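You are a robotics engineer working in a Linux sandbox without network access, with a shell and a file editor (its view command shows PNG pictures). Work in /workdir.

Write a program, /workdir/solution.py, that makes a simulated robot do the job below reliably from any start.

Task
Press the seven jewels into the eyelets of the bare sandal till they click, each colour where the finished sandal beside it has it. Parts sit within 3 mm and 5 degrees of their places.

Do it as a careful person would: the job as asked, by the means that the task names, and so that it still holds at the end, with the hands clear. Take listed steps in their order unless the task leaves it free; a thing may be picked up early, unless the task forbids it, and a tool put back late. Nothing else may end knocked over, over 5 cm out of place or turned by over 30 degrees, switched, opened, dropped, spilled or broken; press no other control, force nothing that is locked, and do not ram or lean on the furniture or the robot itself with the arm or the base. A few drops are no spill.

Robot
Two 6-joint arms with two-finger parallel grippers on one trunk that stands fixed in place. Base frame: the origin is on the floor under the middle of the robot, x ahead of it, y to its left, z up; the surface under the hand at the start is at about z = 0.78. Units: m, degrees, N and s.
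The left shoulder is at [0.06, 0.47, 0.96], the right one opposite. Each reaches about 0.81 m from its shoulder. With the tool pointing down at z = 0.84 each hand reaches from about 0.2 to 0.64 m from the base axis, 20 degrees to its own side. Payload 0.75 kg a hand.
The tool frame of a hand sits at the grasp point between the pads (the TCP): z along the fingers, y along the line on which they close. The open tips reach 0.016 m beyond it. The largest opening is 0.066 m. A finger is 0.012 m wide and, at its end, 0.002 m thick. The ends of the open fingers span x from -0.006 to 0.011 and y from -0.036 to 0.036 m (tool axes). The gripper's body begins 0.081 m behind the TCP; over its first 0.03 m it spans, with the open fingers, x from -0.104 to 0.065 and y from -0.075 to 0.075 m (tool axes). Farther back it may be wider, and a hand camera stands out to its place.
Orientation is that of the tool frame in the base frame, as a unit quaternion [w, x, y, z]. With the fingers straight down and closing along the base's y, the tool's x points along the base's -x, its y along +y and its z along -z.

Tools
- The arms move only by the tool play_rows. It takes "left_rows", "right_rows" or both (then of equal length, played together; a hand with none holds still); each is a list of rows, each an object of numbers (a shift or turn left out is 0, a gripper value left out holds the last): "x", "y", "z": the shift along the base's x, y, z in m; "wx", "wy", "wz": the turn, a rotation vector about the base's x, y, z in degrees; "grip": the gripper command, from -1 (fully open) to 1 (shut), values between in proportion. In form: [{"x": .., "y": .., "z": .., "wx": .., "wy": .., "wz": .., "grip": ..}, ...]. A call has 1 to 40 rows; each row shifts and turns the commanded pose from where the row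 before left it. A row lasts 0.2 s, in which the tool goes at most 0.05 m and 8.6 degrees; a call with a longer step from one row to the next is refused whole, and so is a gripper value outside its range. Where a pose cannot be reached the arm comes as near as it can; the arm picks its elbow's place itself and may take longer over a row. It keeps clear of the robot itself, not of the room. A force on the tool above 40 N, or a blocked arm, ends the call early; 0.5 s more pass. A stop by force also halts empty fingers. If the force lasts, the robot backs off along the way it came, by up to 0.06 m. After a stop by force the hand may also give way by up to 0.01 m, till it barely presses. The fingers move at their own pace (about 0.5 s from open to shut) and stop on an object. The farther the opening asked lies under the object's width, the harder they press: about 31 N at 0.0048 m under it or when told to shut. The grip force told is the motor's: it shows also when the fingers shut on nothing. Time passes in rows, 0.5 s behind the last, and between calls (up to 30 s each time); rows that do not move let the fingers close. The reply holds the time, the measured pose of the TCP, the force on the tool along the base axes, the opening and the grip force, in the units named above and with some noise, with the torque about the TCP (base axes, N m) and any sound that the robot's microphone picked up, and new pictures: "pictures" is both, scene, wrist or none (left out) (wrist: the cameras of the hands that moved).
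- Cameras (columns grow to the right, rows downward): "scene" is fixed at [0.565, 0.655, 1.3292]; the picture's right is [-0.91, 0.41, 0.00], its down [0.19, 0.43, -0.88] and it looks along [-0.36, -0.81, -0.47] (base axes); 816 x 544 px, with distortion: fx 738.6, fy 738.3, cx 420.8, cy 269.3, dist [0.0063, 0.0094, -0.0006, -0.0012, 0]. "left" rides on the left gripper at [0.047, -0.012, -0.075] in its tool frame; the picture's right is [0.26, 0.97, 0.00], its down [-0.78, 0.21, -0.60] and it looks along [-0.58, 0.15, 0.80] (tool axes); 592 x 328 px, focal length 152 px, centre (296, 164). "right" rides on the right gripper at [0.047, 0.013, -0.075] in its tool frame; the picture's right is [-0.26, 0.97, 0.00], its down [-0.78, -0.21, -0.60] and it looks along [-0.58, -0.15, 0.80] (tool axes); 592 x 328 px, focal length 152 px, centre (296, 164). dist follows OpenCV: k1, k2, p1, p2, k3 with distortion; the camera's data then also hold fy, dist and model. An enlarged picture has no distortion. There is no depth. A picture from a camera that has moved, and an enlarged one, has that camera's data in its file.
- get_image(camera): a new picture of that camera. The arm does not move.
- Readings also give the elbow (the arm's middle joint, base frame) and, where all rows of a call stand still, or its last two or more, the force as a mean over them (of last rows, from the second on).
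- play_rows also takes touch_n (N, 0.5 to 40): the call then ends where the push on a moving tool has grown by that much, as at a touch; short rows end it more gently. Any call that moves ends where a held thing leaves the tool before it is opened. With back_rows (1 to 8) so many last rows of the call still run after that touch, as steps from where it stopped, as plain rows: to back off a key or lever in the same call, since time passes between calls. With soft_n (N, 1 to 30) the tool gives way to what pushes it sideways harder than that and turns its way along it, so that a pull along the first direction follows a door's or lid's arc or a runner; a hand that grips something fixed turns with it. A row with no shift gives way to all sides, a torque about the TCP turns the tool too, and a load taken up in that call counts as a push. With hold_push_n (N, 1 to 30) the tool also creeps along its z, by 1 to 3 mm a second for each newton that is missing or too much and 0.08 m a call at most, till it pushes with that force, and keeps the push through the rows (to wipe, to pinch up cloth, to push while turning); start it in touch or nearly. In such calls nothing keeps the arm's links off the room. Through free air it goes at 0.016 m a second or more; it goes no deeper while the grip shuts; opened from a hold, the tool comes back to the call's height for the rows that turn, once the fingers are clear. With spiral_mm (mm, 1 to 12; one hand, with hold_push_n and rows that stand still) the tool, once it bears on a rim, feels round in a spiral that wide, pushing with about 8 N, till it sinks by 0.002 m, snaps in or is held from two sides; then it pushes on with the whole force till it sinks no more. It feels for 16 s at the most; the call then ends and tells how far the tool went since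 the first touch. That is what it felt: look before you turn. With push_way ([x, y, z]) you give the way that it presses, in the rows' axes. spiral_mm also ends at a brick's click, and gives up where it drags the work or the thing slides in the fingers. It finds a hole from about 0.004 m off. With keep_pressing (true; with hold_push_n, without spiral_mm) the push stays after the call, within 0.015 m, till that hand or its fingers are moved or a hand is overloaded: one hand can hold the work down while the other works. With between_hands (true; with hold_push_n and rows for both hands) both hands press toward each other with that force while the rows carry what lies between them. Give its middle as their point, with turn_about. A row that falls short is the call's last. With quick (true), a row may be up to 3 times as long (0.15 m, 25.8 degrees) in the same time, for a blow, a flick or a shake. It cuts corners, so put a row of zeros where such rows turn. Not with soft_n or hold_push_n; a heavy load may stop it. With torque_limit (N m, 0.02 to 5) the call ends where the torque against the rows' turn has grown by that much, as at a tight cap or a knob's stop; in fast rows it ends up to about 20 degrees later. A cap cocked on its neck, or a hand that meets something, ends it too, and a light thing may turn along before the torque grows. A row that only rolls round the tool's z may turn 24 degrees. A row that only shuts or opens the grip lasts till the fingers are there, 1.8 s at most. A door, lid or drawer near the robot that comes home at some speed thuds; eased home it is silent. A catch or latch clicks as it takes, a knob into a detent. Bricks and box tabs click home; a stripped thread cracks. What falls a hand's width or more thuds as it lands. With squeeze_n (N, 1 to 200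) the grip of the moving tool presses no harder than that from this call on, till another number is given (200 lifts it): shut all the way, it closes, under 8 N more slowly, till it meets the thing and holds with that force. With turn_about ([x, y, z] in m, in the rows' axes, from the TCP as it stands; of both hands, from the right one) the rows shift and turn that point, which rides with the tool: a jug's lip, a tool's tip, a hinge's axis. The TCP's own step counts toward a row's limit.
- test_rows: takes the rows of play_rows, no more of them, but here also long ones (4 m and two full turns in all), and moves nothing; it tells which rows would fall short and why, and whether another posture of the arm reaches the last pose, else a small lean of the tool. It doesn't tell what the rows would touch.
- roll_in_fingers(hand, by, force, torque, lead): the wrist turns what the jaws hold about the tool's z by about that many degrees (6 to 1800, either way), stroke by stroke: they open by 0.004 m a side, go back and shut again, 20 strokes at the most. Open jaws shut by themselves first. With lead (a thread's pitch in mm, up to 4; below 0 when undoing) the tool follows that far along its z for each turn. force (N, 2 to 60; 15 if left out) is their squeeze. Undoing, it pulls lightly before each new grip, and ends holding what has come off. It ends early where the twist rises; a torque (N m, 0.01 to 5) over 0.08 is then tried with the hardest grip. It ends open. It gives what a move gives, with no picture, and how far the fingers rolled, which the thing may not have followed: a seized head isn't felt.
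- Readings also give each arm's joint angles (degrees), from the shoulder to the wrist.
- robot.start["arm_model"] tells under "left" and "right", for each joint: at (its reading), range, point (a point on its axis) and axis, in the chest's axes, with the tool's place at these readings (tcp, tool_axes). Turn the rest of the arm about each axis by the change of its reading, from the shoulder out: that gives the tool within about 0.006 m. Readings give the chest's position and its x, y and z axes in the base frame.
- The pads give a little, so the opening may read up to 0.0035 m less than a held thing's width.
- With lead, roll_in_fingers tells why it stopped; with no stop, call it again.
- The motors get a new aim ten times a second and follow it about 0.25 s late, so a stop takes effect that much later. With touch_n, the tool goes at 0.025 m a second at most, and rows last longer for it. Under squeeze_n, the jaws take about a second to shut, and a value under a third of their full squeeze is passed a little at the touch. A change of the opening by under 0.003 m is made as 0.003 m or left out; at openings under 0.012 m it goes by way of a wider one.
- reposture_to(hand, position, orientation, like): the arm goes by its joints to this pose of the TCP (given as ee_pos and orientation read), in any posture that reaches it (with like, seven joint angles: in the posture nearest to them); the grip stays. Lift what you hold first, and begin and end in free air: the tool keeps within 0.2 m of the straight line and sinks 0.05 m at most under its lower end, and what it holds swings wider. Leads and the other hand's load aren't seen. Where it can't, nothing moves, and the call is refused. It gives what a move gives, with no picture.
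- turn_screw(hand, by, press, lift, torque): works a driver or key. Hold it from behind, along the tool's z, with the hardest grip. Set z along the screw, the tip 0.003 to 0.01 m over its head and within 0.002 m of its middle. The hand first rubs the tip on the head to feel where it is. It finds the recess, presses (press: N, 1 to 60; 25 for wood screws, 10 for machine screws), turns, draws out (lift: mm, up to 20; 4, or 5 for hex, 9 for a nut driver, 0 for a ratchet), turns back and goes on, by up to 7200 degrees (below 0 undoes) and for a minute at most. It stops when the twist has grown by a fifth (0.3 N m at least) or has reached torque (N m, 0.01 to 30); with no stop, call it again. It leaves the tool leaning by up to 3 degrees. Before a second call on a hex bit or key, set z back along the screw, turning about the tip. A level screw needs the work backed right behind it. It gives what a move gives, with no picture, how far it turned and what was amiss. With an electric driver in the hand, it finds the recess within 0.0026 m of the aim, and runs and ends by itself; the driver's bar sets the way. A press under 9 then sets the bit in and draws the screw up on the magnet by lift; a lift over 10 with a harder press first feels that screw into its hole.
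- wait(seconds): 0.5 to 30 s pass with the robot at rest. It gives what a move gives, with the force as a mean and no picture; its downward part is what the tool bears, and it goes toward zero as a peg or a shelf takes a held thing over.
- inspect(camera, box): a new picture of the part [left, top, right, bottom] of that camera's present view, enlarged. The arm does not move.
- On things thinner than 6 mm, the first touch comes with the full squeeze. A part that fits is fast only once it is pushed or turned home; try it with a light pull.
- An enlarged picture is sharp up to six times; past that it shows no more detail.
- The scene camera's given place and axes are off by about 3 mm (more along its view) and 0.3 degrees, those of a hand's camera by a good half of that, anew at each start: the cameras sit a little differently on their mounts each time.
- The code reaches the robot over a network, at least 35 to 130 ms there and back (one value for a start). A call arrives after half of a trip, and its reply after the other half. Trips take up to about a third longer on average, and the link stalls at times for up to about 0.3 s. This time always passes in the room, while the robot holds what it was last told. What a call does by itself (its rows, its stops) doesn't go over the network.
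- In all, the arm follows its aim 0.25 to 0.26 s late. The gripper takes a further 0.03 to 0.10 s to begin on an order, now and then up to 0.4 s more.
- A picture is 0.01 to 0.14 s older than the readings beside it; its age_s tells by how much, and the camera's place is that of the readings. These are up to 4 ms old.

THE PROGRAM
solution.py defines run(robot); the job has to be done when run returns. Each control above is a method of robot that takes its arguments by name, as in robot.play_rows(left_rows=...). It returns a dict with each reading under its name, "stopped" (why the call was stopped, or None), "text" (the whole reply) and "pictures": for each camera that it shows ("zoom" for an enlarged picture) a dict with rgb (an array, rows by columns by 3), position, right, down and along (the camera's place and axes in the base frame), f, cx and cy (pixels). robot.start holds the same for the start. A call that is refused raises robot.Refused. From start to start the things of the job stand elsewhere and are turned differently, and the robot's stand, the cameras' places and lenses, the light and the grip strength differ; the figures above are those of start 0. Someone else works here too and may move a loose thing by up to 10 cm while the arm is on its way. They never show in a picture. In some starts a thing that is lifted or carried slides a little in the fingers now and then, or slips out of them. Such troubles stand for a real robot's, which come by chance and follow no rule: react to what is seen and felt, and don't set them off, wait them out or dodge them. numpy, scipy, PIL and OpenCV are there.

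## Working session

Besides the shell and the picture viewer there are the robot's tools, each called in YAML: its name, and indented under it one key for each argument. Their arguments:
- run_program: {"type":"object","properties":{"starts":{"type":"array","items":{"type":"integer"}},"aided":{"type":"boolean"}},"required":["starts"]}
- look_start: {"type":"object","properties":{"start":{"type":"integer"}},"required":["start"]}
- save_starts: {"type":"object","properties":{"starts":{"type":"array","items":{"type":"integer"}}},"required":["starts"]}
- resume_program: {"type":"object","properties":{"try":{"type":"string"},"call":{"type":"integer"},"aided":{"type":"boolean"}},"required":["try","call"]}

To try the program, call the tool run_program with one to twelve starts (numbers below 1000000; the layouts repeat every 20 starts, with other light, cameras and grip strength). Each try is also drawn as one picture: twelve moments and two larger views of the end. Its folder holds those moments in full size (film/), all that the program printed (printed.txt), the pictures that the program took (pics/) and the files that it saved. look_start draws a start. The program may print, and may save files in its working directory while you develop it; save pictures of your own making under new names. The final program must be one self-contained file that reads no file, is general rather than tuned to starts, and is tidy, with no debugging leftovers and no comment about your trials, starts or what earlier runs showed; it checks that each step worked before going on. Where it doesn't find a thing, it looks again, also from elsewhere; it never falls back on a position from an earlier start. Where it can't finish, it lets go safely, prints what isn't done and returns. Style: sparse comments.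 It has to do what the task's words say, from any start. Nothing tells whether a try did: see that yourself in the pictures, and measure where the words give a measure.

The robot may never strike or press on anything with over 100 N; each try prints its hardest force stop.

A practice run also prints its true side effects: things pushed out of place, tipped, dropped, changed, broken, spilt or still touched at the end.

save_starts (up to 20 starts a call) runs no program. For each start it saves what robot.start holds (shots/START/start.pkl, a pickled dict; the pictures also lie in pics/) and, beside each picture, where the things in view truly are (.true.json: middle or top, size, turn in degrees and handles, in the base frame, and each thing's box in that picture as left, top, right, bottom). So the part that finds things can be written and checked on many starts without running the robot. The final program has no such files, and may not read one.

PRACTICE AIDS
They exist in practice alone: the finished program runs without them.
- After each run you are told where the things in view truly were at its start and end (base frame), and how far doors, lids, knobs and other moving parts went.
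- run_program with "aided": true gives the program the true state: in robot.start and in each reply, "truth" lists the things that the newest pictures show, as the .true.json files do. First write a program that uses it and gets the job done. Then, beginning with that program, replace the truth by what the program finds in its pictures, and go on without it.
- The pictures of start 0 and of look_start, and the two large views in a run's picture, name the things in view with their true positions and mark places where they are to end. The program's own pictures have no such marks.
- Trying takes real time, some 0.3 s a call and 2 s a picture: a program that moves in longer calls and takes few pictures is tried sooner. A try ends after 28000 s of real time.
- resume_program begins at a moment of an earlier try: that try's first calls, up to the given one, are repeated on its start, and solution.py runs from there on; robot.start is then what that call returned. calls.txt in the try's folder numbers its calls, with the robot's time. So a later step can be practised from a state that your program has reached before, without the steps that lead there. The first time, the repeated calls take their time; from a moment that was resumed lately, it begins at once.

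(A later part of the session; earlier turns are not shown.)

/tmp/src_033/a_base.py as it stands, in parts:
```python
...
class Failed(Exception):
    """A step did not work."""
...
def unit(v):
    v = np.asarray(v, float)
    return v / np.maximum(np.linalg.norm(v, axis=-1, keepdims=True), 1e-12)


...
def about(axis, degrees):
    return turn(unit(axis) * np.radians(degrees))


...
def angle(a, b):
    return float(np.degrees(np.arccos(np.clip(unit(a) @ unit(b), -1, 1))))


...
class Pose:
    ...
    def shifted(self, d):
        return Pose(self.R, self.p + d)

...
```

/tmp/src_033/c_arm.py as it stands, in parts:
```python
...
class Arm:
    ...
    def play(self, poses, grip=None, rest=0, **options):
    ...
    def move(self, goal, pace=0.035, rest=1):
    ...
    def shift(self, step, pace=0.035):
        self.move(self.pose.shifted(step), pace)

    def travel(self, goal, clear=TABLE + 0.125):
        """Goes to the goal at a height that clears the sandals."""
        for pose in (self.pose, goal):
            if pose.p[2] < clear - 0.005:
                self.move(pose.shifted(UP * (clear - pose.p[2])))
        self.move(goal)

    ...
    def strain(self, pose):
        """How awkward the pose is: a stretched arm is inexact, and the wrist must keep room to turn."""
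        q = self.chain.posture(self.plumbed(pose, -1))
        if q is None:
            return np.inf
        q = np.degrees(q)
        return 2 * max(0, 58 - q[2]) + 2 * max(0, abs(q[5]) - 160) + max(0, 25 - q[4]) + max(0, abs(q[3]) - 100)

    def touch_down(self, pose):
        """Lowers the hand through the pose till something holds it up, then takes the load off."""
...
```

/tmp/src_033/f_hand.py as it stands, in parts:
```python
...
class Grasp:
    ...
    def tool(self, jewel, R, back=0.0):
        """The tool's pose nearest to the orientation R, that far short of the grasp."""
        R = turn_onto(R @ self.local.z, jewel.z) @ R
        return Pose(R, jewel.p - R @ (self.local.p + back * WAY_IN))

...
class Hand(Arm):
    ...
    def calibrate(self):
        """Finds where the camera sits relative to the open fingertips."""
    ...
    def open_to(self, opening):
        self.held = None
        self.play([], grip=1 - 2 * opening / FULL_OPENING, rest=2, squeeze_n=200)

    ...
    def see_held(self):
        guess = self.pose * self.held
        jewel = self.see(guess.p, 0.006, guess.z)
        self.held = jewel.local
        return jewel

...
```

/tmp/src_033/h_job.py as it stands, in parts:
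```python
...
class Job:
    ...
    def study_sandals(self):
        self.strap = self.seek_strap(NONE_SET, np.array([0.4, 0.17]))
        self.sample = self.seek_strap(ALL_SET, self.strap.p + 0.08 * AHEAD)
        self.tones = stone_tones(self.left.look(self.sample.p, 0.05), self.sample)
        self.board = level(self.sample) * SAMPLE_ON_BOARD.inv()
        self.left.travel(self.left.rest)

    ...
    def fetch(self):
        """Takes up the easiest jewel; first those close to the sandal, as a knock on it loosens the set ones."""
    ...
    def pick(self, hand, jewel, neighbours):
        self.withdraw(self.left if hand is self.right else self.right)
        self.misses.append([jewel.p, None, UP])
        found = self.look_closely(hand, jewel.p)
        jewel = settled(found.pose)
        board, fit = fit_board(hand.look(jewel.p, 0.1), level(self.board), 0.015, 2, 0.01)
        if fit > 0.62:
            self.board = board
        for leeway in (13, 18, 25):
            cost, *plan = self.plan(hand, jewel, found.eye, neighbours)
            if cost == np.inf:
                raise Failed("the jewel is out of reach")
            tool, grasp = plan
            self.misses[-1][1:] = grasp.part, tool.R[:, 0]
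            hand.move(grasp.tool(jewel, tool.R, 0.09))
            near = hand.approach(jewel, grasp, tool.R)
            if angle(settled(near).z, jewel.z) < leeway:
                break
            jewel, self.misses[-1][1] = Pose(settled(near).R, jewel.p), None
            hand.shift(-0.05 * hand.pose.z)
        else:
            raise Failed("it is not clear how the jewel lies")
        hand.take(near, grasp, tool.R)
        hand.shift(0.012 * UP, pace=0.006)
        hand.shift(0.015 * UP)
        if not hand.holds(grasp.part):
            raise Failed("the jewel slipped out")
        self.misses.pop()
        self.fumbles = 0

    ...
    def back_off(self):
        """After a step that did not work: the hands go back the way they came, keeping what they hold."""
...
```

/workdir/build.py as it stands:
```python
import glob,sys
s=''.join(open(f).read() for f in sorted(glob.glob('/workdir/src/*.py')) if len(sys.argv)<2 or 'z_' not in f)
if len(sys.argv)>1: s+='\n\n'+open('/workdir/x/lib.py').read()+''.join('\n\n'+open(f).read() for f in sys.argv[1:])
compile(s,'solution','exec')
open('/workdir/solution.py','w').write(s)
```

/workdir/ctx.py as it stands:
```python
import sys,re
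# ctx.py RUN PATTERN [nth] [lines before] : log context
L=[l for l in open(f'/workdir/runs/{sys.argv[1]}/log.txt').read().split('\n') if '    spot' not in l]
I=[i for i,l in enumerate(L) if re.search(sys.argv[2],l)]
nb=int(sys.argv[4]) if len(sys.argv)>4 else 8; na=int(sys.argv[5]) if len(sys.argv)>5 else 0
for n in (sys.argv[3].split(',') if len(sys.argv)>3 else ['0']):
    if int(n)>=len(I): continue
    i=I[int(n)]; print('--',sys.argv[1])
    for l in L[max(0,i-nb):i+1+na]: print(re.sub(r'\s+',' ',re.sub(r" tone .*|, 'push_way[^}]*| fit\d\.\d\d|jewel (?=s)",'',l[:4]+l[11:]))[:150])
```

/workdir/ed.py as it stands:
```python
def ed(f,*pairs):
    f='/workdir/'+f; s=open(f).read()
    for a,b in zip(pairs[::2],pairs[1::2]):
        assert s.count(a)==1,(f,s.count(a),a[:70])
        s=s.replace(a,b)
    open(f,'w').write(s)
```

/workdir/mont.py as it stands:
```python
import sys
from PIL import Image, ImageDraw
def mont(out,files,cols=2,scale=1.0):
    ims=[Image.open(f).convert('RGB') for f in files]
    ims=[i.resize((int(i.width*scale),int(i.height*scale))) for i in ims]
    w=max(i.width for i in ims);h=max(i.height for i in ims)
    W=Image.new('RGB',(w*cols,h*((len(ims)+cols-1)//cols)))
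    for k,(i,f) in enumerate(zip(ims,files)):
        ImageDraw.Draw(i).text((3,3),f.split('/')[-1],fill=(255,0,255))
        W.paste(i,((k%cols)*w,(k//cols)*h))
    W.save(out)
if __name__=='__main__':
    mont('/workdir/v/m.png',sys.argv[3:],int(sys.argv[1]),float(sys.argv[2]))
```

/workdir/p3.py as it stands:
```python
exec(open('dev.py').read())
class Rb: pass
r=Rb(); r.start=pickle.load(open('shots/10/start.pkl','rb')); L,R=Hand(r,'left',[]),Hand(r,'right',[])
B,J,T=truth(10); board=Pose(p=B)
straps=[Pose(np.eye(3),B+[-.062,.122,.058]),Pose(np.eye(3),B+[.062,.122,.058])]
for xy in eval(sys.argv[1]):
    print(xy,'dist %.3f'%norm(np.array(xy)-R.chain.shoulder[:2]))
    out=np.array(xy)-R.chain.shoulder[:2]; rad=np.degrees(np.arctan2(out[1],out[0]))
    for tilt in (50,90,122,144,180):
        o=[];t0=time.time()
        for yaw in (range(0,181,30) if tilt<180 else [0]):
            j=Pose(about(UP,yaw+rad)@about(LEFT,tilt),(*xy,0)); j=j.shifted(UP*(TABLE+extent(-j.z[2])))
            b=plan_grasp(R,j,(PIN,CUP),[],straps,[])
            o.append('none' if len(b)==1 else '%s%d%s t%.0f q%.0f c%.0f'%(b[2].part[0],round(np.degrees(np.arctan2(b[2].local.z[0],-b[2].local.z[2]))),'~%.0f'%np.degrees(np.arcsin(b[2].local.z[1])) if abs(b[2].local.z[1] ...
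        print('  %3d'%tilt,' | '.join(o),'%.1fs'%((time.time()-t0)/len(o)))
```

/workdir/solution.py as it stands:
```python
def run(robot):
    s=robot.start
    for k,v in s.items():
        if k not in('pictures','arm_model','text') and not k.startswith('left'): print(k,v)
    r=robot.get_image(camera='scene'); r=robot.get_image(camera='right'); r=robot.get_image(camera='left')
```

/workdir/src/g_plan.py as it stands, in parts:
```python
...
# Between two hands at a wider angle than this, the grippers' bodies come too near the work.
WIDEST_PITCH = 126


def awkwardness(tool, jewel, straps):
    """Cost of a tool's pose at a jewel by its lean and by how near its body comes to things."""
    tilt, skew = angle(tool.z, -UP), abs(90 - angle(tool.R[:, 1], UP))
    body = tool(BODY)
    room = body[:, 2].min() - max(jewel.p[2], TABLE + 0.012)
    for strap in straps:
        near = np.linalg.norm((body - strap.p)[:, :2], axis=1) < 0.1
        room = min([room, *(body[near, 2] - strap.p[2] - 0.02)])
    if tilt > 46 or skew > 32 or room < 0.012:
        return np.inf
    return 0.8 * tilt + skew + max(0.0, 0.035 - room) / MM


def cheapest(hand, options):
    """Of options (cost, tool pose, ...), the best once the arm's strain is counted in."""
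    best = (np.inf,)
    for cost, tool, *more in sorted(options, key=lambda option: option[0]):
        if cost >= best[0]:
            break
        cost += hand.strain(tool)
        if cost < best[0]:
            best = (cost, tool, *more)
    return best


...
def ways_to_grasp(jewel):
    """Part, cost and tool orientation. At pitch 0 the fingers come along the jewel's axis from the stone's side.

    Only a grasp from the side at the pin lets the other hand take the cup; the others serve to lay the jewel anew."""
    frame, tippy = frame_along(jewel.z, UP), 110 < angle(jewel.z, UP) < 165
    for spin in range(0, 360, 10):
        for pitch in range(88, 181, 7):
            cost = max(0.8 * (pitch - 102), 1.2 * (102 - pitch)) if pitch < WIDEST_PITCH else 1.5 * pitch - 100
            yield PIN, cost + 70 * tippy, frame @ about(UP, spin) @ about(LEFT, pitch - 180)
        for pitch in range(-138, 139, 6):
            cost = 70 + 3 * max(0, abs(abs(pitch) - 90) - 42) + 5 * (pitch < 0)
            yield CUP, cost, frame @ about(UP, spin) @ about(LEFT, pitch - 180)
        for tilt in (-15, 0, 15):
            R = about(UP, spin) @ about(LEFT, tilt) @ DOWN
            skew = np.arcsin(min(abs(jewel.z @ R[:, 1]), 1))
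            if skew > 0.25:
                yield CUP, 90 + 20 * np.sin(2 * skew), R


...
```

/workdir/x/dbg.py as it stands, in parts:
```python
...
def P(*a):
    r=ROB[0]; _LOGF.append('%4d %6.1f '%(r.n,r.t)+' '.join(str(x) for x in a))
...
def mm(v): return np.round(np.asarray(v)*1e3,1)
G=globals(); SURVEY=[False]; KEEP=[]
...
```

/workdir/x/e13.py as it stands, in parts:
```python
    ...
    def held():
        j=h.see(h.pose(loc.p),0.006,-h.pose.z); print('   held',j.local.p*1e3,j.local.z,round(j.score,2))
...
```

resume_program:
  try: "035_start404"
  call: 639

```text
start 404: the program ran to its end; ended at 957 s after 3 calls; force stops 1, the hardest at 40 N; side effects: none; picture: runs/036_start404/film.png
truly, at the start (base frame, m): red jewel middle [0.415, -0.157, 0.788], turned -40.0 degrees; white jewel middle [0.358, 0.008, 0.8], turned 75.0 degrees; white jewel middle [0.455, -0.126, 0.802], turned -86.0 degrees; green jewel middle [0.366, -0.141, 0.788], turned 2.0 degrees; green jewel middle [0.502, 0.0, 0.8], turned 73.0 degrees; blue jewel middle [0.4, -0.043, 0.807], turned -90.0 degrees; blue jewel middle [0.404, 0.003, 0.8], turned 67.0 degrees; bare sandal middle [0.378, 0.17, 0.822], turned 90.0 degrees; sandal board middle [0.44, 0.1, 0.792], turned -90.0 degrees; finished sandal middle [0.502, 0.17, 0.829], turned 90.0 degrees; middle bench drawer middle [0.456, 0.12, 0.662], slid to 0.0 (shut 0.0, open 0.33); olive duster middle [0.656, 0.234, 0.793], its own corners [[0.718, 0.296, 0.781], [0.599, 0.275, 0.782], [0.599, 0.205, 0.782], [0.72, 0.199, 0.782]], 36% lying open
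truly, at the end (base frame, m): red jewel middle [0.376, 0.221, 0.853], turned -80.0 degrees; white jewel middle [0.404, 0.222, 0.853], turned -97.0 degrees; white jewel middle [0.429, -0.241, 0.79], turned -173.0 degrees; green jewel middle [0.39, 0.253, 0.851], turned 102.0 degrees; green jewel middle [0.36, 0.251, 0.851], turned -53.0 degrees; blue jewel middle [0.363, 0.189, 0.856], turned -9.0 degrees; blue jewel middle [0.393, 0.191, 0.856], turned -104.0 degrees; bare sandal middle [0.378, 0.173, 0.822], turned 92.0 degrees; finished sandal middle [0.502, 0.17, 0.829], turned 90.0 degrees; sandal board middle [0.44, 0.1, 0.792], turned -90.0 degrees; right small cupboard door middle [0.824, -0.319, 1.002], turned to 0.0 degrees (shut 0.0, open 112.0); school shoe middle [0.671, 0.375, 0.815], turned 4.0 degrees; middle bench drawer middle [0.456, 0.12, 0.662], slid to 0.0 (shut 0.0, open 0.33); left small cupboard door middle [0.824, -0.041, 1.002], turned to 0.0 degrees (shut 0.0, open 112.0); school shoe middle [0.669, 0.485, 0.815], turned 4.0 degrees
truly, parts that move: middle bench drawer slides from 0 (shut) to 330 (open) mm: 0 at the start, 0 to 0 on the way, 0 at the end; right bench drawer slides from 0 (shut) to 330 (open) mm: 0 at the start, 0 to 0 on the way, 0 at the end; left small cupboard door turns from 0 (shut) to 112 (open) degrees: 0 at the start, 0 to 0 on the way, 0 at the end; right small cupboard door turns from 0 (shut) to 112 (open) degrees: 0 at the start, 0 to 0 on the way, 0 at the end
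stopped stopped in row 27 (right hand): the force on the tool passed its limit at 40 N (the readings are from after the stop); the commanded pose is now the measured one
time 956.8
right_ee_pos [0.4844, -0.2301, 0.8689]
right_orientation [-0.004, 0.943, -0.056, -0.327]
right_contact_force [4.3, 1.8, -1.3]
right_moment [0.14, -0.08, -0.04]
right_gripper_width 0.066
right_finger_force 0.1
right_joint angles [22.9, 63.4, 0.0, 29.5, 18.9, 120.7, -145.5]
right_elbow [0.332, -0.3553, 1.0411]
right hand out of reach, approached as far as the arm can row 26 (row 26: joint 5 at its end (1 is at the shoulder); short by 0.003 m and 3.0 degrees)
right joints allow a turn about the tool's z of [320.0, -30.0]
chest position [-0.0001, -0.0003, 0.9598]
chest axes [[1.0, 0.0, 0.0], [0.0, 1.0, 0.0], [0.0, 0.0, 1.0]]
stops so far 1, the hardest at 40 N
stopped in row 27 (right hand) the force on the tool passed its limit at 40 N (the readings are from after the stop); the commanded pose is now the measured one
```

```bash
cd /workdir && grep -H "reach" runs/0{27,29,33}_*/log.txt | grep '!!' | sed 's/runs.//; s/log.txt//; s/hand out of reach, approached as far as the arm can//' | cut -c1-210 | head -30; python3 - <<'E'
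import pickle,numpy as np
s=pickle.load(open('shots/4/start.pkl','rb')); print(s['arm_model']['right']['range'])
E
```

```text
027_start116/:  12   16.3   !! play_rows {'left ': 'row 2 (row 2: joint 3, 5 at its end (1 is at the shoulder); short by 0.015 m and 0.0 degrees)'}
027_start116/:  15   18.1   !! play_rows {'left ': 'row 2 (row 2: joint 3, 5 at its end (1 is at the shoulder); short by 0.009 m and 1.0 degrees)'}
027_start116/:  20   20.5   !! play_rows {'left ': 'row 2 (row 2: joint 3, 5 at its end (1 is at the shoulder); short by 0.018 m and 2.0 degrees)'}
027_start116/:  24   22.5   !! play_rows {'left ': 'row 2 (row 2: joint 3, 5 at its end (1 is at the shoulder); short by 0.021 m and 0.0 degrees)'}
027_start116/:  25   23.6   !! play_rows {'left ': 'row 2 (row 2: joint 3, 5 at its end (1 is at the shoulder); short by 0.019 m and 0.0 degrees)'}
027_start116/:  29   35.9   !! play_rows {'left ': 'row 2 (row 2: joint 3, 5 at its end (1 is at the shoulder); short by 0.021 m and 0.0 degrees)'}
027_start116/:  52   70.6   !! play_rows {'left ': 'row 2 (row 2: joint 3, 5 at its end (1 is at the shoulder); short by 0.02 m and 0.0 degrees)'}
027_start116/:  57   78.7   !! play_rows {'left ': 'row 2 (row 2: joint 3, 5 at its end (1 is at the shoulder); short by 0.01 m and 5.0 degrees)'}
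027_start116/:  60   80.6   !! play_rows {'left ': 'row 2 (row 2: joint 3, 5 at its end (1 is at the shoulder); short by 0.009 m and 0.0 degrees)'}
027_start116/:  62   82.1   !! play_rows {'left ': 'row 2 (row 2: joint 3, 5 at its end (1 is at the shoulder); short by 0.018 m and 1.0 degrees)'}
027_start116/:  66   86.0   !! play_rows {'left ': 'row 2 (row 2: joint 3, 5 at its end (1 is at the shoulder); short by 0.01 m and 5.0 degrees)'}
027_start116/:  69   87.9   !! play_rows {'left ': 'row 2 (row 2: joint 3, 5 at its end (1 is at the shoulder); short by 0.012 m and 0.0 degrees)'}
027_start116/:  71   89.3   !! play_rows {'left ': 'row 2 (row 2: joint 3, 5 at its end (1 is at the shoulder); short by 0.018 m and 1.0 degrees)'}
027_start116/:  75   93.3   !! play_rows {'left ': 'row 2 (row 2: joint 3, 5 at its end (1 is at the shoulder); short by 0.009 m and 6.0 degrees)'}
027_start116/:  78   95.4   !! play_rows {'left ': 'row 2 (row 2: joint 3, 5 at its end (1 is at the shoulder); short by 0.012 m and 0.0 degrees)'}
027_start116/:  80   96.9   !! play_rows {'left ': 'row 2 (row 2: joint 3, 5 at its end (1 is at the shoulder); short by 0.019 m and 1.0 degrees)'}
027_start116/:  93  121.0   !! play_rows {'left ': 'row 2 (row 2: joint 3, 5 at its end (1 is at the shoulder); short by 0.02 m and 0.0 degrees)'}
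027_start116/:  98  139.0   !! play_rows {'left ': 'row 2 (row 2: joint 3, 5 at its end (1 is at the shoulder); short by 0.018 m and 0.0 degrees)'}
027_start116/: 125  178.0   !! play_rows {'left ': 'row 2 (row 2: joint 3, 5 at its end (1 is at the shoulder); short by 0.018 m and 0.0 degrees)'}
027_start116/: 130  186.3   !! play_rows {'left ': 'row 2 (row 2: joint 3, 5 at its end (1 is at the shoulder); short by 0.007 m and 6.0 degrees)'}
027_start116/: 133  188.2   !! play_rows {'left ': 'row 2 (row 2: joint 3, 5 at its end (1 is at the shoulder); short by 0.008 m and 0.0 degrees)'}
027_start116/: 135  189.6   !! play_rows {'left ': 'row 2 (row 2: joint 3, 5 at its end (1 is at the shoulder); short by 0.019 m and 1.0 degrees)'}
027_start116/: 139  193.7   !! play_rows {'left ': 'row 2 (row 2: joint 3, 5 at its end (1 is at the shoulder); short by 0.003 m and 5.0 degrees)'}
027_start126/: 577  935.9   !! play_rows {'right ': 'row 25 (row 25: joint 5 at its end (1 is at the shoulder); short by 0.003 m and 5.0 degrees)'}
027_start126/: 805 1326.3   !! play_rows {'right ': 'row 22 (row 22: joint 6 at its end (1 is at the shoulder); short by 0.005 m and 8.0 degrees)'}
027_start130/: 847 1462.0   !! play_rows {'right ': 'row 25 (row 25: joint 5 at its end (1 is at the shoulder); short by 0.004 m and 8.0 degrees)'}
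027_start130/: 922 1602.4   !! play_rows {'right ': 'row 25 (row 25: joint 5 at its end (1 is at the shoulder); short by 0.004 m and 6.0 degrees)'}
027_start130/: 997 1742.8   !! play_rows {'right ': 'row 25 (row 25: joint 5 at its end (1 is at the shoulder); short by 0.002 m and 3.0 degrees)'}
027_start130/:1072 1881.2   !! play_rows {'right ': 'row 25 (row 25: joint 5 at its end (1 is at the shoulder); short by 0.002 m and 3.0 degrees)'}
027_start130/:1147 2020.7   !! play_rows {'right ': 'row 25 (row 25: joint 5 at its end (1 is at the shoulder); short by 0.002 m and 3.0 degrees)'}
[[-175.0, 175.0], [-104.0, 70.0], [0.0, 0.0], [2.0, 178.0], [-175.0, 175.0], [-105.0, 126.0], [-175.0, 175.0]]
```

```bash
cd /workdir && for r in 029 033; do grep -H "!! play_rows.*\(short by\|at its end\)" runs/${r}_*/log.txt | grep -v start116 | sed 's/runs.//; s/log.txt//; s/(1 is at the shoulder)//' | cut -c1-170; done | head -30; echo; grep -h " take right" runs/0{27,29,33}_*/log.txt | sed 's/.* q //' | tr -d '[].' | awk '{q4[int($5/10)*10]++; q2[int($3/10)*10]++} END{for(k in q4) print "q5",k,q4[k]; for(k in q2) print "elbow",k,q2[k]}' | sort -k1,1 -k2n | tr '\n' ';'
```

```text
029_start130/: 598  953.4   !! play_rows {'right hand out of reach, approached as far as the arm can': 'row 3 (row 3: joint 2 at its end ; short by 0.004 m and 1.0 degree
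029_start130/: 602  958.5   !! play_rows {'right hand out of reach, approached as far as the arm can': 'row 7 (row 7: joint 2 at its end ; short by 0.004 m and 0.0 degree
029_start130/: 604  960.0   !! play_rows {'right hand out of reach, approached as far as the arm can': 'row 3 (row 3: joint 2 at its end ; short by 0.004 m and 0.0 degree
029_start130/: 606  961.4   !! play_rows {'right hand out of reach, approached as far as the arm can': 'row 2 (row 2: joint 2 at its end ; short by 0.006 m and 1.0 degree
029_start130/: 608  962.7   !! play_rows {'right hand out of reach, approached as far as the arm can': 'row 2 (row 2: joint 2 at its end ; short by 0.007 m and 1.0 degree
033_start310/: 617  896.3   !! play_rows {'right hand out of reach, approached as far as the arm can': 'row 25 (row 25: joint 5 at its end ; short by 0.003 m and 2.0 degr

elbow 0 4;elbow 30 3;elbow 40 16;elbow 50 45;elbow 60 40;elbow 70 47;elbow 80 65;elbow 90 52;elbow 100 59;elbow 110 62;elbow 120 38;elbow 130 23;q5 0 4;q5 10 1;q5 20 42;q5 30 68;q5 40 86;q5 50 111;q5 60 59;q5 70 39;q5 80 13;q5 90 21;q5 100 10;
```

```bash
cd /workdir && python3 - <<'E'
from ed import ed
ed('src/g_plan.py','''WIDEST_PITCH = 126
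''','''WIDEST_PITCH = 126
STAND_OFF = 0.09
''',
'''    if tilt > 46 or skew > 32 or room < 0.012:
        return np.inf
    return 0.8 * tilt + skew + max(0.0, 0.035 - room) / MM
''','''    if tilt > 47 or skew > 32 or room < 0.006:
        return np.inf
    return 0.8 * tilt + skew + (max(0.0, 0.035 - room) + 20 * max(0.0, 0.012 - room)) / MM
''',
'''        if cost < best[0]:
            best = (cost, tool, *more)
''','''        if cost < best[0] and hand.strain(tool.shifted(-STAND_OFF * tool.R @ WAY_IN)) < np.inf:
            best = (cost, tool, *more)
''',
'''        for tilt in (-15, 0, 15):
            R = about(UP, spin) @ about(LEFT, tilt) @ DOWN
            skew = np.arcsin(min(abs(jewel.z @ R[:, 1]), 1))
            if skew > 0.25:
                yield CUP, 90 + 20 * np.sin(2 * skew), R
''','''        for tilt in (-46, -42, -36, -15, 0, 15):
            R = about(UP, spin) @ about(LEFT, tilt) @ DOWN
            skew = np.arcsin(min(abs(jewel.z @ R[:, 1]), 1))
            if skew > 0.25 or tilt < -15:
                yield CUP, 90 + 20 * np.sin(2 * skew) + 50 * (tilt < -15), R
''')
ed('src/h_job.py','hand.move(grasp.tool(jewel, tool.R, 0.09))','hand.move(grasp.tool(jewel, tool.R, STAND_OFF))')
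E
python3 p3.py "[(0.654,-0.075),(0.675,-0.07),(0.685,-0.06)]"
```

```text
(0.654, -0.075) dist 0.713
   50 c-90 t40 q44 c149 | c-90 t41 q43 c170 | c-70~43 t42 q48 c232 | c-38~50 t42 q48 c231 | c-9~40 t42 q48 c230 | c5~20 t42 q48 c222 | c8 t42 q49 c210 0.5s
   90 c-132 t42 q48 c146 | p116 t32 q41 c116 | p109 t35 q41 c118 | c48~86 t42 q48 c216 | c48~66 t42 q47 c229 | c48 t43 q44 c172 | c48 t42 q48 c141 0.4s
  122 c-164 t42 q49 c210 | c-166~20 t42 q48 c222 | c173~49 t42 q48 c230 | c132~58 t42 q48 c229 | p88 t44 q45 c193 | c84 t39 q40 c166 | c78 t44 q51 c141 0.5s
  144 c174 t42 q49 c209 | c172~14 t42 q48 c218 | p123 t47 q43 c205 | p116 t46 q50 c180 | p109 t46 q52 c171 | p102 t45 q48 c155 | c102 t42 q48 c141 0.5s
  180 c138 t42 q48 c159 0.5s
(0.675, -0.07) dist 0.734
   50 none | none | none | none | none | none | c4 t46 q43 c237 0.6s
   90 none | none | none | none | none | none | none 0.5s
  122 c-168 t46 q43 c232 | none | none | none | none | none | none 0.5s
  144 c170 t46 q43 c232 | p165 t47 q43 c333 | none | p123 t47 q43 c205 | none | none | none 0.7s
  180 none 0.6s
(0.685, -0.06) dist 0.747
   50 none | none | none | none | none | none | none 0.6s
   90 none | none | none | none | none | none | none 0.5s
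  122 none | none | none | none | none | none | none 0.5s
  144 none | none | none | none | none | none | none 0.7s
  180 none 0.6s
```

```bash
cd /workdir && cat > x/e17.py <<'E'
_ways=ways_to_grasp
def _work(self):
    hand=self.right
    for h in (self.left,self.right): h.calibrate()
    self.study_sandals()
    def steep(jewel):
        out=unit((jewel.p-hand.chain.shoulder)*[1,1,0])
        for part,cost,R in _ways(jewel):
            if cost>=140 and part==CUP and abs(R[2,1])<1e-6 and 40<angle(R[:,2],-UP)<43 and angle(R[:,2]*[1,1,0],out)<12: yield part,cost-140,R
    res=[]
    for trial in range(4):
        stage='steep'
        try:
            G['ways_to_grasp']=steep
            try: self.fetch()
            finally: G['ways_to_grasp']=_ways
            if not hand.loaded: raise Failed('left took it')
            stage='farlay'
            y=min(self.board.p[1]-0.13,-0.06); s=hand.chain.shoulder
            spot=np.array([s[0]+np.sqrt(0.708**2-(y-s[1])**2),y,TABLE+0.008])
            hand.see_held()
            z=hand.pose.z; o=spot-s
            R=about(UP,np.degrees(np.arctan2(o[1],o[0])-np.arctan2(z[1],z[0])))@hand.pose.R
            tool=Pose(R,spot-R@hand.held.p)
            P('FARLAY',mm(spot),hand.strain(tool))
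            hand.travel(tool.shifted(0.035*UP)); hand.touch_down(tool); hand.open_to(0.028); hand.play([],rest=3)
            hand.shift(0.02*UP-0.02*hand.pose.z,pace=0.012)
            stage='farpick'
            for t in range(3):
                try: self.pick(hand,Pose(p=spot),[]); break
                except Failed as e:
                    res.append('far miss: %s'%e); P('FAILED',e); self.back_off()
            else: raise Failed('gave up')
            res.append('FAR OK')
            stage='lay'
            self.lay(hand)
            self.misses+=[[hand.pose.p+0.03*hand.pose.z,None,UP]]*3
        except (Failed,self.robot.Refused) as e:
            res.append('%s: %s'%(stage,e)); P('FAILED',e); self.back_off()
            if hand.loaded:
                with contextlib.suppress(Failed): self.lay(hand)
    print('; '.join(res))
Job.work=_work
E
python3 build.py x/dbg.py x/e17.py
```

```text
(no output)
```

run_program:
  starts: [410,406,400,404,411,402]
  aided: false

```text
start 410: the program ran to its end; ended at 435 s after 256 calls; force stops 0; side effects: none; picture: runs/037_start410/film.png
truly, at the start (base frame, m): red jewel middle [0.418, -0.215, 0.788], turned 48.0 degrees; white jewel middle [0.366, -0.062, 0.802], turned 109.0 degrees; white jewel middle [0.457, -0.167, 0.8], turned 103.0 degrees; green jewel middle [0.36, -0.137, 0.807], turned -90.0 degrees; green jewel middle [0.579, -0.093, 0.79], turned -69.0 degrees; blue jewel middle [0.425, -0.063, 0.8], turned 92.0 degrees; blue jewel middle [0.461, -0.059, 0.8], turned 86.0 degrees; bare sandal middle [0.378, 0.12, 0.822], turned 90.0 degrees; sandal board middle [0.44, 0.05, 0.792], turned -90.0 degrees; finished sandal middle [0.502, 0.12, 0.829], turned 90.0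 degrees
truly, at the end (base frame, m): red jewel middle [0.418, -0.215, 0.788], turned 48.0 degrees; white jewel middle [0.366, -0.062, 0.802], turned 109.0 degrees; white jewel middle [0.457, -0.167, 0.8], turned 103.0 degrees; green jewel middle [0.492, -0.268, 0.788], turned 86.0 degrees; green jewel middle [0.418, -0.295, 0.79], turned 21.0 degrees; blue jewel middle [0.425, -0.063, 0.8], turned 92.0 degrees; blue jewel middle [0.461, -0.059, 0.8], turned 86.0 degrees; bare sandal middle [0.378, 0.12, 0.822], turned 90.0 degrees; finished sandal middle [0.502, 0.12, 0.829], turned 90.0 degrees; right bench drawer middle [0.456, -0.437, 0.662], slid to 0.0 (shut 0.0, open 0.33); sandal board middle [0.44, 0.05, 0.792], turned -90.0 degrees; school shoe middle [0.671, 0.325, 0.815], turned 4.0 degrees; school shoe middle [0.669, 0.435, 0.815], turned 4.0 degrees; olive duster middle [0.656, 0.184, 0.793], its own corners [[0.718, 0.246, 0.781], [0.599, 0.225, 0.782], [0.599, 0.154, 0.782], [0.72, 0.148, 0.782]], 36% lying open; left bench drawer middle [0.456, 0.577, 0.662], slid to 0.0 (shut 0.0, open 0.33); middle bench drawer middle [0.456, 0.07, 0.662], slid to 0.0 (shut 0.0, open 0.33)
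truly, parts that move: left bench drawer slides from 0 (shut) to 330 (open) mm: 0 at the start, 0 to 0 on the way, 0 at the end; middle bench drawer slides from 0 (shut) to 330 (open) mm: 0 at the start, 0 to 0 on the way, 0 at the end; right bench drawer slides from 0 (shut) to 330 (open) mm: 0 at the start, 0 to 0 on the way, 0 at the end; left small cupboard door turns from 0 (shut) to 112 (open) degrees: 0 at the start, 0 to 0 on the way, 0 at the end; right small cupboard door turns from 0 (shut) to 112 (open) degrees: 0 at the start, 0 to 0 on the way, 0 at the end
FAR OK; steep: the jewel is out of reach; FAR OK; steep: the jewel is out of reach
fails 2 clicked 0 filled 0 cpu 90

start 406: the program ran to its end; ended at 432 s after 269 calls; force stops 0; side effects: none; picture: runs/037_start406/film.png
truly, at the start (base frame, m): red jewel middle [0.4, -0.137, 0.807], turned -90.0 degrees; white jewel middle [0.325, -0.081, 0.8], turned 88.0 degrees; white jewel middle [0.453, -0.211, 0.788], turned 177.0 degrees; green jewel middle [0.389, -0.195, 0.79], turned -114.0 degrees; green jewel middle [0.518, -0.165, 0.802], turned 109.0 degrees; blue jewel middle [0.416, -0.043, 0.8], turned 1.0 degrees; blue jewel middle [0.45, -0.041, 0.8], turned 163.0 degrees; bare sandal middle [0.378, 0.12, 0.822], turned 90.0 degrees; sandal board middle [0.44, 0.05, 0.792], turned -90.0 degrees; finished sandal middle [0.502, 0.12, 0.829], turned 90.0 degrees; middle bench drawer middle [0.456, 0.07, 0.662], slid to 0.0 (shut 0.0, open 0.33); olive duster middle [0.656, 0.184, 0.793], its own corners [[0.718, 0.246, 0.781], [0.599, 0.225, 0.782], [0.599, 0.155, 0.782], [0.72, 0.149, 0.782]], 36% lying open
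truly, at the end (base frame, m): red jewel middle [0.4, -0.137, 0.807], turned -90.0 degrees; white jewel middle [0.325, -0.081, 0.8], turned 88.0 degrees; white jewel middle [0.494, -0.272, 0.788], turned -44.0 degrees; green jewel middle [0.408, -0.311, 0.788], turned 156.0 degrees; green jewel middle [0.518, -0.165, 0.802], turned 109.0 degrees; blue jewel middle [0.662, -0.065, 0.79], turned 61.0 degrees; sandal board middle [0.44, 0.05, 0.792], turned -90.0 degrees; left small cupboard door middle [0.824, -0.091, 1.002], turned to 0.0 degrees (shut 0.0, open 112.0); bare sandal middle [0.378, 0.12, 0.822], turned 90.0 degrees; finished sandal middle [0.502, 0.12, 0.829], turned 90.0 degrees; olive duster middle [0.656, 0.184, 0.793], its own corners [[0.718, 0.246, 0.781], [0.599, 0.225, 0.782], [0.599, 0.155, 0.782], [0.72, 0.149, 0.782]], 36% lying open; middle bench drawer middle [0.456, 0.07, 0.662], slid to 0.0 (shut 0.0, open 0.33); right small cupboard door middle [0.824, -0.369, 1.002], turned to 0.0 degrees (shut 0.0, open 112.0); tie of the olive duster middle [0.755, 0.18, 0.782]; school shoe middle [0.671, 0.325, 0.815], turned 4.0 degrees; school shoe middle [0.669, 0.435, 0.815], turned 4.0 degrees
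truly, parts that move: middle bench drawer slides from 0 (shut) to 330 (open) mm: 0 at the start, 0 to 0 on the way, 0 at the end; left bench drawer slides from 0 (shut) to 330 (open) mm: 0 at the start, 0 to 0 on the way, 0 at the end; right bench drawer slides from 0 (shut) to 330 (open) mm: 0 at the start, 0 to 0 on the way, 0 at the end; left small cupboard door turns from 0 (shut) to 112 (open) degrees: 0 at the start, 0 to 0 on the way, 0 at the end; right small cupboard door turns from 0 (shut) to 112 (open) degrees: 0 at the start, 0 to 0 on the way, 0 at the end
far miss: the jewel is out of reach; far miss: the jewel is out of reach; far miss: the jewel is out of reach; farpick: gave up; FAR OK; FAR OK; steep: the jewel is out of reach
fails 5 clicked 0 filled 0 cpu 58

start 400: the program ran to its end; ended at 352 s after 223 calls; force stops 0; side effects: none; picture: runs/037_start400/film.png
truly, at the start (base frame, m): red jewel middle [0.352, -0.156, 0.788], turned -116.0 degrees; white jewel middle [0.409, -0.002, 0.8], turned 77.0 degrees; white jewel middle [0.447, -0.125, 0.8], turned 158.0 degrees; green jewel middle [0.399, -0.143, 0.788], turned -50.0 degrees; green jewel middle [0.525, -0.057, 0.8], turned 44.0 degrees; blue jewel middle [0.303, -0.055, 0.787], turned -9.0 degrees; blue jewel middle [0.44, -0.043, 0.807], turned -90.0 degrees; bare sandal middle [0.378, 0.17, 0.822], turned 90.0 degrees; sandal board middle [0.44, 0.1, 0.792], turned -90.0 degrees; finished sandal middle [0.502, 0.17, 0.829], turned 90.0 degrees; middle bench drawer middle [0.456, 0.12, 0.662], slid to 0.0 (shut 0.0, open 0.33); olive duster middle [0.656, 0.234, 0.793], its own corners [[0.718, 0.296, 0.781], [0.599, 0.275, 0.782], [0.599,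 0.204, 0.782], [0.72, 0.198, 0.782]], 36% lying open
truly, at the end (base frame, m): red jewel middle [0.505, -0.272, 0.788], turned -29.0 degrees; white jewel middle [0.409, -0.002, 0.8], turned 77.0 degrees; white jewel middle [0.448, -0.125, 0.8], turned 166.0 degrees; green jewel middle [0.399, -0.143, 0.788], turned -50.0 degrees; green jewel middle [0.421, -0.239, 0.788], turned -74.0 degrees; blue jewel middle [0.3, -0.05, 0.787], turned -30.0 degrees; blue jewel middle [0.44, -0.043, 0.807], turned -90.0 degrees; sandal board middle [0.44, 0.1, 0.792], turned -90.0 degrees; bare sandal middle [0.378, 0.17, 0.822], turned 90.0 degrees; finished sandal middle [0.502, 0.17, 0.829], turned 90.0 degrees; middle bench drawer middle [0.456, 0.12, 0.662], slid to 0.0 (shut 0.0, open 0.33); olive duster middle [0.656, 0.234, 0.793], its own corners [[0.718, 0.296, 0.781], [0.599, 0.275, 0.782], [0.599, 0.204, 0.782], [0.72, 0.198, 0.782]], 36% lying open; school shoe middle [0.671, 0.375, 0.815], turned 4.0 degrees; school shoe middle [0.669, 0.485, 0.815], turned 4.0 degrees
truly, parts that move: middle bench drawer slides from 0 (shut) to 330 (open) mm: 0 at the start, 0 to 0 on the way, 0 at the end; right bench drawer slides from 0 (shut) to 330 (open) mm: 0 at the start, 0 to 0 on the way, 0 at the end; left small cupboard door turns from 0 (shut) to 112 (open) degrees: 0 at the start, 0 to 0 on the way, 0 at the end; right small cupboard door turns from 0 (shut) to 112 (open) degrees: 0 at the start, 0 to 0 on the way, 0 at the end
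FAR OK; steep: the jewel is out of reach; FAR OK; steep: something is in the fingers' way
fails 2 clicked 0 filled 0 cpu 55

start 404: the program ran to its end; ended at 233 s after 158 calls; force stops 0; side effects: none; picture: runs/037_start404/film.png
truly, at the start (base frame, m): red jewel middle [0.415, -0.157, 0.788], turned -40.0 degrees; white jewel middle [0.358, 0.008, 0.8], turned 75.0 degrees; white jewel middle [0.455, -0.126, 0.802], turned -86.0 degrees; green jewel middle [0.366, -0.141, 0.788], turned 2.0 degrees; green jewel middle [0.502, 0.0, 0.8], turned 73.0 degrees; blue jewel middle [0.4, -0.043, 0.807], turned -90.0 degrees; blue jewel middle [0.404, 0.003, 0.8], turned 67.0 degrees; bare sandal middle [0.378, 0.17, 0.822], turned 90.0 degrees; sandal board middle [0.44, 0.1, 0.792], turned -90.0 degrees; finished sandal middle [0.502, 0.17, 0.829], turned 90.0 degrees; middle bench drawer middle [0.456, 0.12, 0.662], slid to 0.0 (shut 0.0, open 0.33); olive duster middle [0.656, 0.234, 0.793], its own corners [[0.718, 0.296, 0.781], [0.599, 0.275, 0.782], [0.599, 0.205, 0.782], [0.72, 0.199, 0.782]], 36% lying open
truly, at the end (base frame, m): red jewel middle [0.415, -0.157, 0.788], turned -40.0 degrees; white jewel middle [0.358, 0.008, 0.8], turned 75.0 degrees; white jewel middle [0.455, -0.126, 0.802], turned -86.0 degrees; green jewel middle [0.369, -0.141, 0.788], turned 1.0 degrees; green jewel middle [0.428, -0.231, 0.788], turned 89.0 degrees; blue jewel middle [0.4, -0.043, 0.807], turned -90.0 degrees; blue jewel middle [0.404, 0.003, 0.8], turned 67.0 degrees; bare sandal middle [0.378, 0.17, 0.822], turned 90.0 degrees; finished sandal middle [0.502, 0.17, 0.829], turned 90.0 degrees; sandal board middle [0.44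, 0.1, 0.792], turned -90.0 degrees; olive duster middle [0.656, 0.234, 0.793], its own corners [[0.718, 0.296, 0.781], [0.599, 0.275, 0.782], [0.599, 0.205, 0.782], [0.72, 0.199, 0.782]], 36% lying open; school shoe middle [0.671, 0.375, 0.815], turned 4.0 degrees; middle bench drawer middle [0.456, 0.12, 0.662], slid to 0.0 (shut 0.0, open 0.33); school shoe middle [0.669, 0.485, 0.815], turned 4.0 degrees
truly, parts that move: middle bench drawer slides from 0 (shut) to 330 (open) mm: 0 at the start, 0 to 0 on the way, 0 at the end; right bench drawer slides from 0 (shut) to 330 (open) mm: 0 at the start, 0 to 0 on the way, 0 at the end; left small cupboard door turns from 0 (shut) to 112 (open) degrees: 0 at the start, 0 to 0 on the way, 0 at the end; right small cupboard door turns from 0 (shut) to 112 (open) degrees: 0 at the start, 0 to 0 on the way, 0 at the end
steep: something is in the fingers' way; far miss: something is in the fingers' way; FAR OK; steep: the jewel is out of reach; steep: the jewel is out of reach
fails 4 clicked 0 filled 0 cpu 26

start 411: the program ran to its end; ended at 346 s after 228 calls; force stops 0; side effects: none; picture: runs/037_start411/film.png
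truly, at the start (base frame, m): red jewel middle [0.373, -0.121, 0.788], turned -42.0 degrees; white jewel middle [0.322, 0.013, 0.802], turned 168.0 degrees; white jewel middle [0.42, -0.18, 0.788], turned 91.0 degrees; green jewel middle [0.339, -0.102, 0.788], turned 143.0 degrees; green jewel middle [0.56, -0.096, 0.788], turned -47.0 degrees; blue jewel middle [0.4, 0.007, 0.807], turned -90.0 degrees; blue jewel middle [0.452, 0.039, 0.8], turned 142.0 degrees; bare sandal middle [0.378, 0.22, 0.822], turned 90.0 degrees; sandal board middle [0.44, 0.15, 0.792], turned -90.0 degrees; finished sandal middle [0.502, 0.22, 0.829], turned 90.0 degrees; middle bench drawer middle [0.456, 0.17, 0.662], slid to 0.0 (shut 0.0, open 0.33); right bench drawer middle [0.456, -0.337, 0.662], slid to 0.0 (shut 0.0, open 0.33); olive duster middle [0.656, 0.284, 0.793], its own corners [[0.718, 0.346, 0.781], [0.599, 0.325, 0.782], [0.599, 0.255, 0.782], [0.72, 0.249, 0.782]], 36% lying open
truly, at the end (base frame, m): red jewel middle [0.418, -0.197, 0.788], turned 133.0 degrees; white jewel middle [0.322, 0.013, 0.802], turned 168.0 degrees; white jewel middle [0.422, -0.135, 0.788], turned 152.0 degrees; green jewel middle [0.339, -0.102, 0.788], turned 143.0 degrees; green jewel middle [0.56, -0.096, 0.788], turned -47.0 degrees; blue jewel middle [0.4, 0.007, 0.807], turned -90.0 degrees; blue jewel middle [0.452, 0.039, 0.8], turned 142.0 degrees; bare sandal middle [0.378, 0.22, 0.822], turned 90.0 degrees; finished sandal middle [0.502, 0.22, 0.829], turned 90.0 degrees; sandal board middle [0.44, 0.15, 0.792], turned -90.0 degrees; middle bench drawer middle [0.456, 0.17, 0.662], slid to 0.0 (shut 0.0, open 0.33); olive duster middle [0.656, 0.284, 0.793], its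 own corners [[0.718, 0.346, 0.781], [0.599, 0.325, 0.782], [0.599, 0.255, 0.782], [0.72, 0.249, 0.782]], 36% lying open; school shoe middle [0.671, 0.425, 0.815], turned 4.0 degrees; school shoe middle [0.669, 0.535, 0.815], turned 4.0 degrees
truly, parts that move: middle bench drawer slides from 0 (shut) to 330 (open) mm: 0 at the start, 0 to 0 on the way, 0 at the end; right bench drawer slides from 0 (shut) to 330 (open) mm: 0 at the start, 0 to 0 on the way, 0 at the end; left small cupboard door turns from 0 (shut) to 112 (open) degrees: 0 at the start, 0 to 0 on the way, 0 at the end; right small cupboard door turns from 0 (shut) to 112 (open) degrees: 0 at the start, 0 to 0 on the way, 0 at the end
FAR OK; steep: the jewel is not where it was; far miss: something is in the fingers' way; FAR OK; steep: the jewel is out of reach
fails 3 clicked 0 filled 0 cpu 33

start 402: the program ran to its end; ended at 505 s after 350 calls; force stops 0; side effects: none; picture: runs/037_start402/film.png
truly, at the start (base frame, m): red jewel middle [0.45, -0.087, 0.807], turned -90.0 degrees; white jewel middle [0.376, -0.041, 0.8], turned -60.0 degrees; white jewel middle [0.539, -0.188, 0.788], turned -31.0 degrees; green jewel middle [0.434, -0.158, 0.788], turned 87.0 degrees; green jewel middle [0.587, -0.082, 0.8], turned 138.0 degrees; blue jewel middle [0.437, 0.013, 0.8], turned 141.0 degrees; blue jewel middle [0.535, 0.0, 0.8], turned 50.0 degrees; bare sandal middle [0.428, 0.17, 0.822], turned 90.0 degrees; sandal board middle [0.49, 0.1, 0.792], turned -90.0 degrees; finished sandal middle [0.552, 0.17, 0.829], turned 90.0 degrees; right bench drawer middle [0.506, -0.387, 0.662], slid to 0.0 (shut 0.0, open 0.33); middle bench drawer middle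 [0.506, 0.12, 0.662], slid to 0.0 (shut 0.0, open 0.33)
truly, at the end (base frame, m): red jewel middle [0.448, -0.087, 0.807], turned -90.0 degrees; white jewel middle [0.372, -0.042, 0.8], turned -154.0 degrees; white jewel middle [0.539, -0.188, 0.788], turned -31.0 degrees; green jewel middle [0.434, -0.158, 0.788], turned 87.0 degrees; green jewel middle [0.638, -0.06, 0.788], turned 31.0 degrees; blue jewel middle [0.623, -0.07, 0.788], turned -143.0 degrees; blue jewel middle [0.473, -0.231, 0.788], turned 157.0 degrees; sandal board middle [0.489, 0.1, 0.792], turned -90.0 degrees; bare sandal middle [0.427, 0.17, 0.822], turned 90.0 degrees; finished sandal middle [0.551, 0.169, 0.829], turned 90.0 degrees; middle bench drawer middle [0.506, 0.12, 0.662], slid to 0.0 (shut 0.0, open 0.33); left small cupboard door middle [0.874, -0.041, 1.002], turned to 0.0 degrees (shut 0.0, open 112.0); olive duster middle [0.706, 0.234, 0.793], its own corners [[0.768, 0.296, 0.781], [0.649, 0.275, 0.782], [0.649, 0.205, 0.782], [0.77, 0.199, 0.782]], 36% lying open; right bench drawer middle [0.506, -0.387, 0.662], slid to 0.0 (shut 0.0, open 0.33); tie of the olive duster middle [0.805, 0.23, 0.782]; right small cupboard door middle [0.874, -0.319, 1.002], turned to 0.0 degrees (shut 0.0, open 112.0)
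truly, parts that move: right bench drawer slides from 0 (shut) to 330 (open) mm: 0 at the start, 0 to 0 on the way, 0 at the end; middle bench drawer slides from 0 (shut) to 330 (open) mm: 0 at the start, 0 to 0 on the way, 0 at the end; left small cupboard door turns from 0 (shut) to 112 (open) degrees: 0 at the start, 0 to 0 on the way, 0 at the end; right small cupboard door turns from 0 (shut) to 112 (open) degrees: 0 at the start, 0 to 0 on the way, 0 at the end
far miss: the jewel is not where it was; far miss: the jewel is not where it was; FAR OK; far miss: the jewel is not where it was; far miss: something is in the fingers' way; far miss: something is in the fingers' way; farpick: gave up; far miss: the jewel is not where it was; far miss: the jewel is not where it was; far miss: the jewel is not where it was; farpick: gave up; steep: the jewel is not where it was
fails 11 clicked 0 filled 0 cpu 65
```

```bash
cd /workdir && python3 ctx.py 037_start402 FAILED 0,1,3,5,6 7 0 | cut -c1-170; python3 ctx.py 037_start406 FAILED 0 6 0; cat fv.py | head -20
```

```text
-- 037_start402
 64 plan cost 326 tight 108 walls [(13, 2)]
 65 take right cup -138 skew 0 open 22 tilt 41 want [ 6.5 0. 12. ] q [36. 64. 44. -3. 31. 5.]
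 68 n20 s0.63 at [640.5 -58.4 785.5] tilt 97 local [ 9.5 -2.6 46.3] [-0.67 0. 0.74]
 70 n21 s0.64 at [639.7 -58.7 785.8] tilt 97 local [ 9.1 0. 30.9] [-0.67 -0. 0.74]
 72 n22 s0.79 at [639.7 -58.9 785.6] tilt 90 local [ 8.7 0.5 19.5] [-0.75 0.05 0.66]
 74 n23 s0.32 at [622.8 -62.8 791.8] tilt 90 local [12.3 7.6 -5.3] [-0.67 0. 0.74]
 75 n24 s0.39 at [634.1 -59.7 774.3] tilt 152 local [18.1 3.4 14.6] [ 0.35 -0.04 0.93]
 75 FAILED the jewel is not where it was
-- 037_start402
 86 n27 s0.65 at [640.6 -58.6 785.2] tilt 96 local [14.2 -2.7 45.6] [-0.67 0. 0.75]
 88 n28 s0.64 at [639.4 -58.7 785.7] tilt 96 local [11.4 0. 31. ] [-0.67 -0. 0.75]
 90 n29 s0.68 at [639.6 -59.1 785.6] tilt 96 local [11. 1.4 32.3] [-0.67 0. 0.74]
 92 n30 s0.64 at [639.8 -58.7 785.4] tilt 96 local [ 9.6 1. 32.1] [-0.67 0. 0.74]
 94 n31 s0.75 at [639.9 -58.8 785.7] tilt 89 local [ 7.4 -1.4 20.3] [-0.75 0.03 0.66]
 96 n32 s0.35 at [649.9 -53.3 783.1] tilt 89 local [ 2.5 0.9 21.4] [-0.67 0. 0.74]
 97 n33 s0.41 at [631.4 -51.1 772.9] tilt 94 local [19.4 13.5 18. ] [ 0.14 0.99 -0.06]
 97 FAILED the jewel is not where it was
-- 037_start402
 200 take right cup 136 skew 86 open 28 tilt 36 want [ 3.5 1.5 11. ] q [34. 64. 43. 6. 37. -9.]
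 203 n63 s0.52 at [626.7 -66.7 785.3] tilt 94 local [ 9.4 3.9 41.3] [0.05 1. 0.04]
 205 n64 s0.60 at [627.4 -66. 784.8] tilt 94 local [ 4.4 3. 32.7] [0.05 1. 0.04]
 207 n65 s0.57 at [627.9 -66.3 785.1] tilt 94 local [ 6.9 1. 30.4] [0.04 1. 0.05]
 209 n66 s0.62 at [627.8 -66.3 784.9] tilt 94 local [ 9.5 2.9 20.1] [0.04 1. 0.04]
 211 n67 s0.59 at [627.4 -66.9 785. ] tilt 94 local [11. 4.3 14.5] [0.05 1. 0.04]
 211 misfit 3.45 blocked
 211 FAILED something is in the fingers' way
-- 037_start402
 230 n74 s0.71 at [627.6 -65.8 785.8] tilt 90 local [ 7.3 11.4 28. ] [-1. -0. -0.09]
 231 !! far off right [ 0.4 -8.6 -15.7] F [-9.4 -3.7 12.5]
 232 n75 s0.72 at [629.5 -65.4 785.8] tilt 91 local [ 6. 14.8 25.6] [-1. -0.02 -0.09]
 232 misfit 7.58 blocked
 232 FAILED something is in the fingers' way
 232 BACK_OFF
 233 !! far off right [-2.8 10.1 8.6] F [19.6 13.5 -3.9]
 233 FAILED gave up
-- 037_start402
 289 n91 s0.63 at [642.4 -59.4 784.5] tilt 94 local [15.2 -2.5 54.6] [-0.03 0.99 0.11]
 291 n92 s0.49 at [641.4 -60.5 785.1] tilt 94 local [ 9.7 3.6 29.5] [-0. 1. 0.04]
 292 n93 s0.54 at [641.8 -60.1 784.9] tilt 94 local [ 9.5 3.6 29.9] [-0.01 1. 0.04]
 294 n94 s0.49 at [641.3 -60.8 785.2] tilt 94 local [13.1 2.9 31. ] [-0.01 1. 0.04]
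 295 n95 s0.56 at [641.7 -60.6 785. ] tilt 93 local [13.1 2.9 31.5] [-0.02 1. 0.04]
 297 n96 s0.46 at [641.4 -60.8 784.9] tilt 93 local [10.7 2.1 30.3] [-0. 1. 0.04]
 298 n97 s0.48 at [641.8 -60.6 784.8] tilt 94 local [10.6 2. 30.8] [-0.01 1. 0.05]
 298 FAILED the jewel is not where it was
-- 037_start406
 41 n15 s0.90 at [428.3 -40.9 831.5] tilt 86 local [ 4.2 -0.5 11.2] [-0.67 0.41 0.62]
 41 FARLAY [658.8 -92.6 788. ] 9.926688440673011
 51 touched [ 2.9 1.2 -3.2] F [-12.8 -7.7 1.6]
 54 PICK right
 59 n16 s0.76 at [673.2 -79.1 778.1] tilt 176 local [-28.2 7.5 129.8] [ 0.42 -0.24 0.88]
 60 n17 board s0.09 [452.2 27.7 795. ] [ 0.17 -0.01 -4.72]
 60 FAILED the jewel is out of reach
exec(open('/workdir/dev.py').read())
import re
# fv.py RUN STEP MSG [per run] [skip] [back]: the last jewel picture(s) before such failures
run,step,msg=sys.argv[1:4]; per=int(sys.argv[4]) if len(sys.argv)>4 else 1; skip=int(sys.argv[5]) if len(sys.argv)>5 else 0; back=[int(b) for b in sys.argv[6].split(',')] if len(sys.argv)>6 else [1]
ims=[]
for d in sorted(glob.glob(f'/workdir/runs/{run}*'),key=lambda d:int(d.split('start')[1])):
    cur='';ns=[];got=[]
    for l in open(d+'/log.txt'):
        m=re.match(r'\s*\d+\s+[\d.]+ ([A-Z_]{3,})',l)
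        if m and m[1] not in('FAILED','BACK_OFF','SEEK_STRAP'): cur=m[1]
        if ' take ' in l: w=l.split(); cur=cur.split()[0]+' '+w[3][0]+':'+w[4]+' '+w[5]
        m=re.search(r' n(\d+) (jewel|strap|no jewel)',l)
        if m: ns.append(int(m[1]))
        if 'FAILED' in l and re.search(step,cur) and msg in l: got.append([ns[-b] for b in back])
    for g in got[skip:skip+per]:
        for n in g:
            im=cv2.imread(d+'/n%03d.jpg'%n)[:,96:496,::-1]; ims.append(label(im,'start'+d.split('start')[1]+' n%d'%n,320))
ims=ims[:15]; sheet(ims,min(5,len(ims)) if len(back)!=2 else 4,0.66); print(len(ims))
```

```bash
cd /workdir && P=runs/037_start402; python3 mont.py 4 0.55 $(for n in 020 022 023 024 031 032 063 067 074 075 092 096; do echo $P/n$n.jpg; done)
```

```text
(no output)
```

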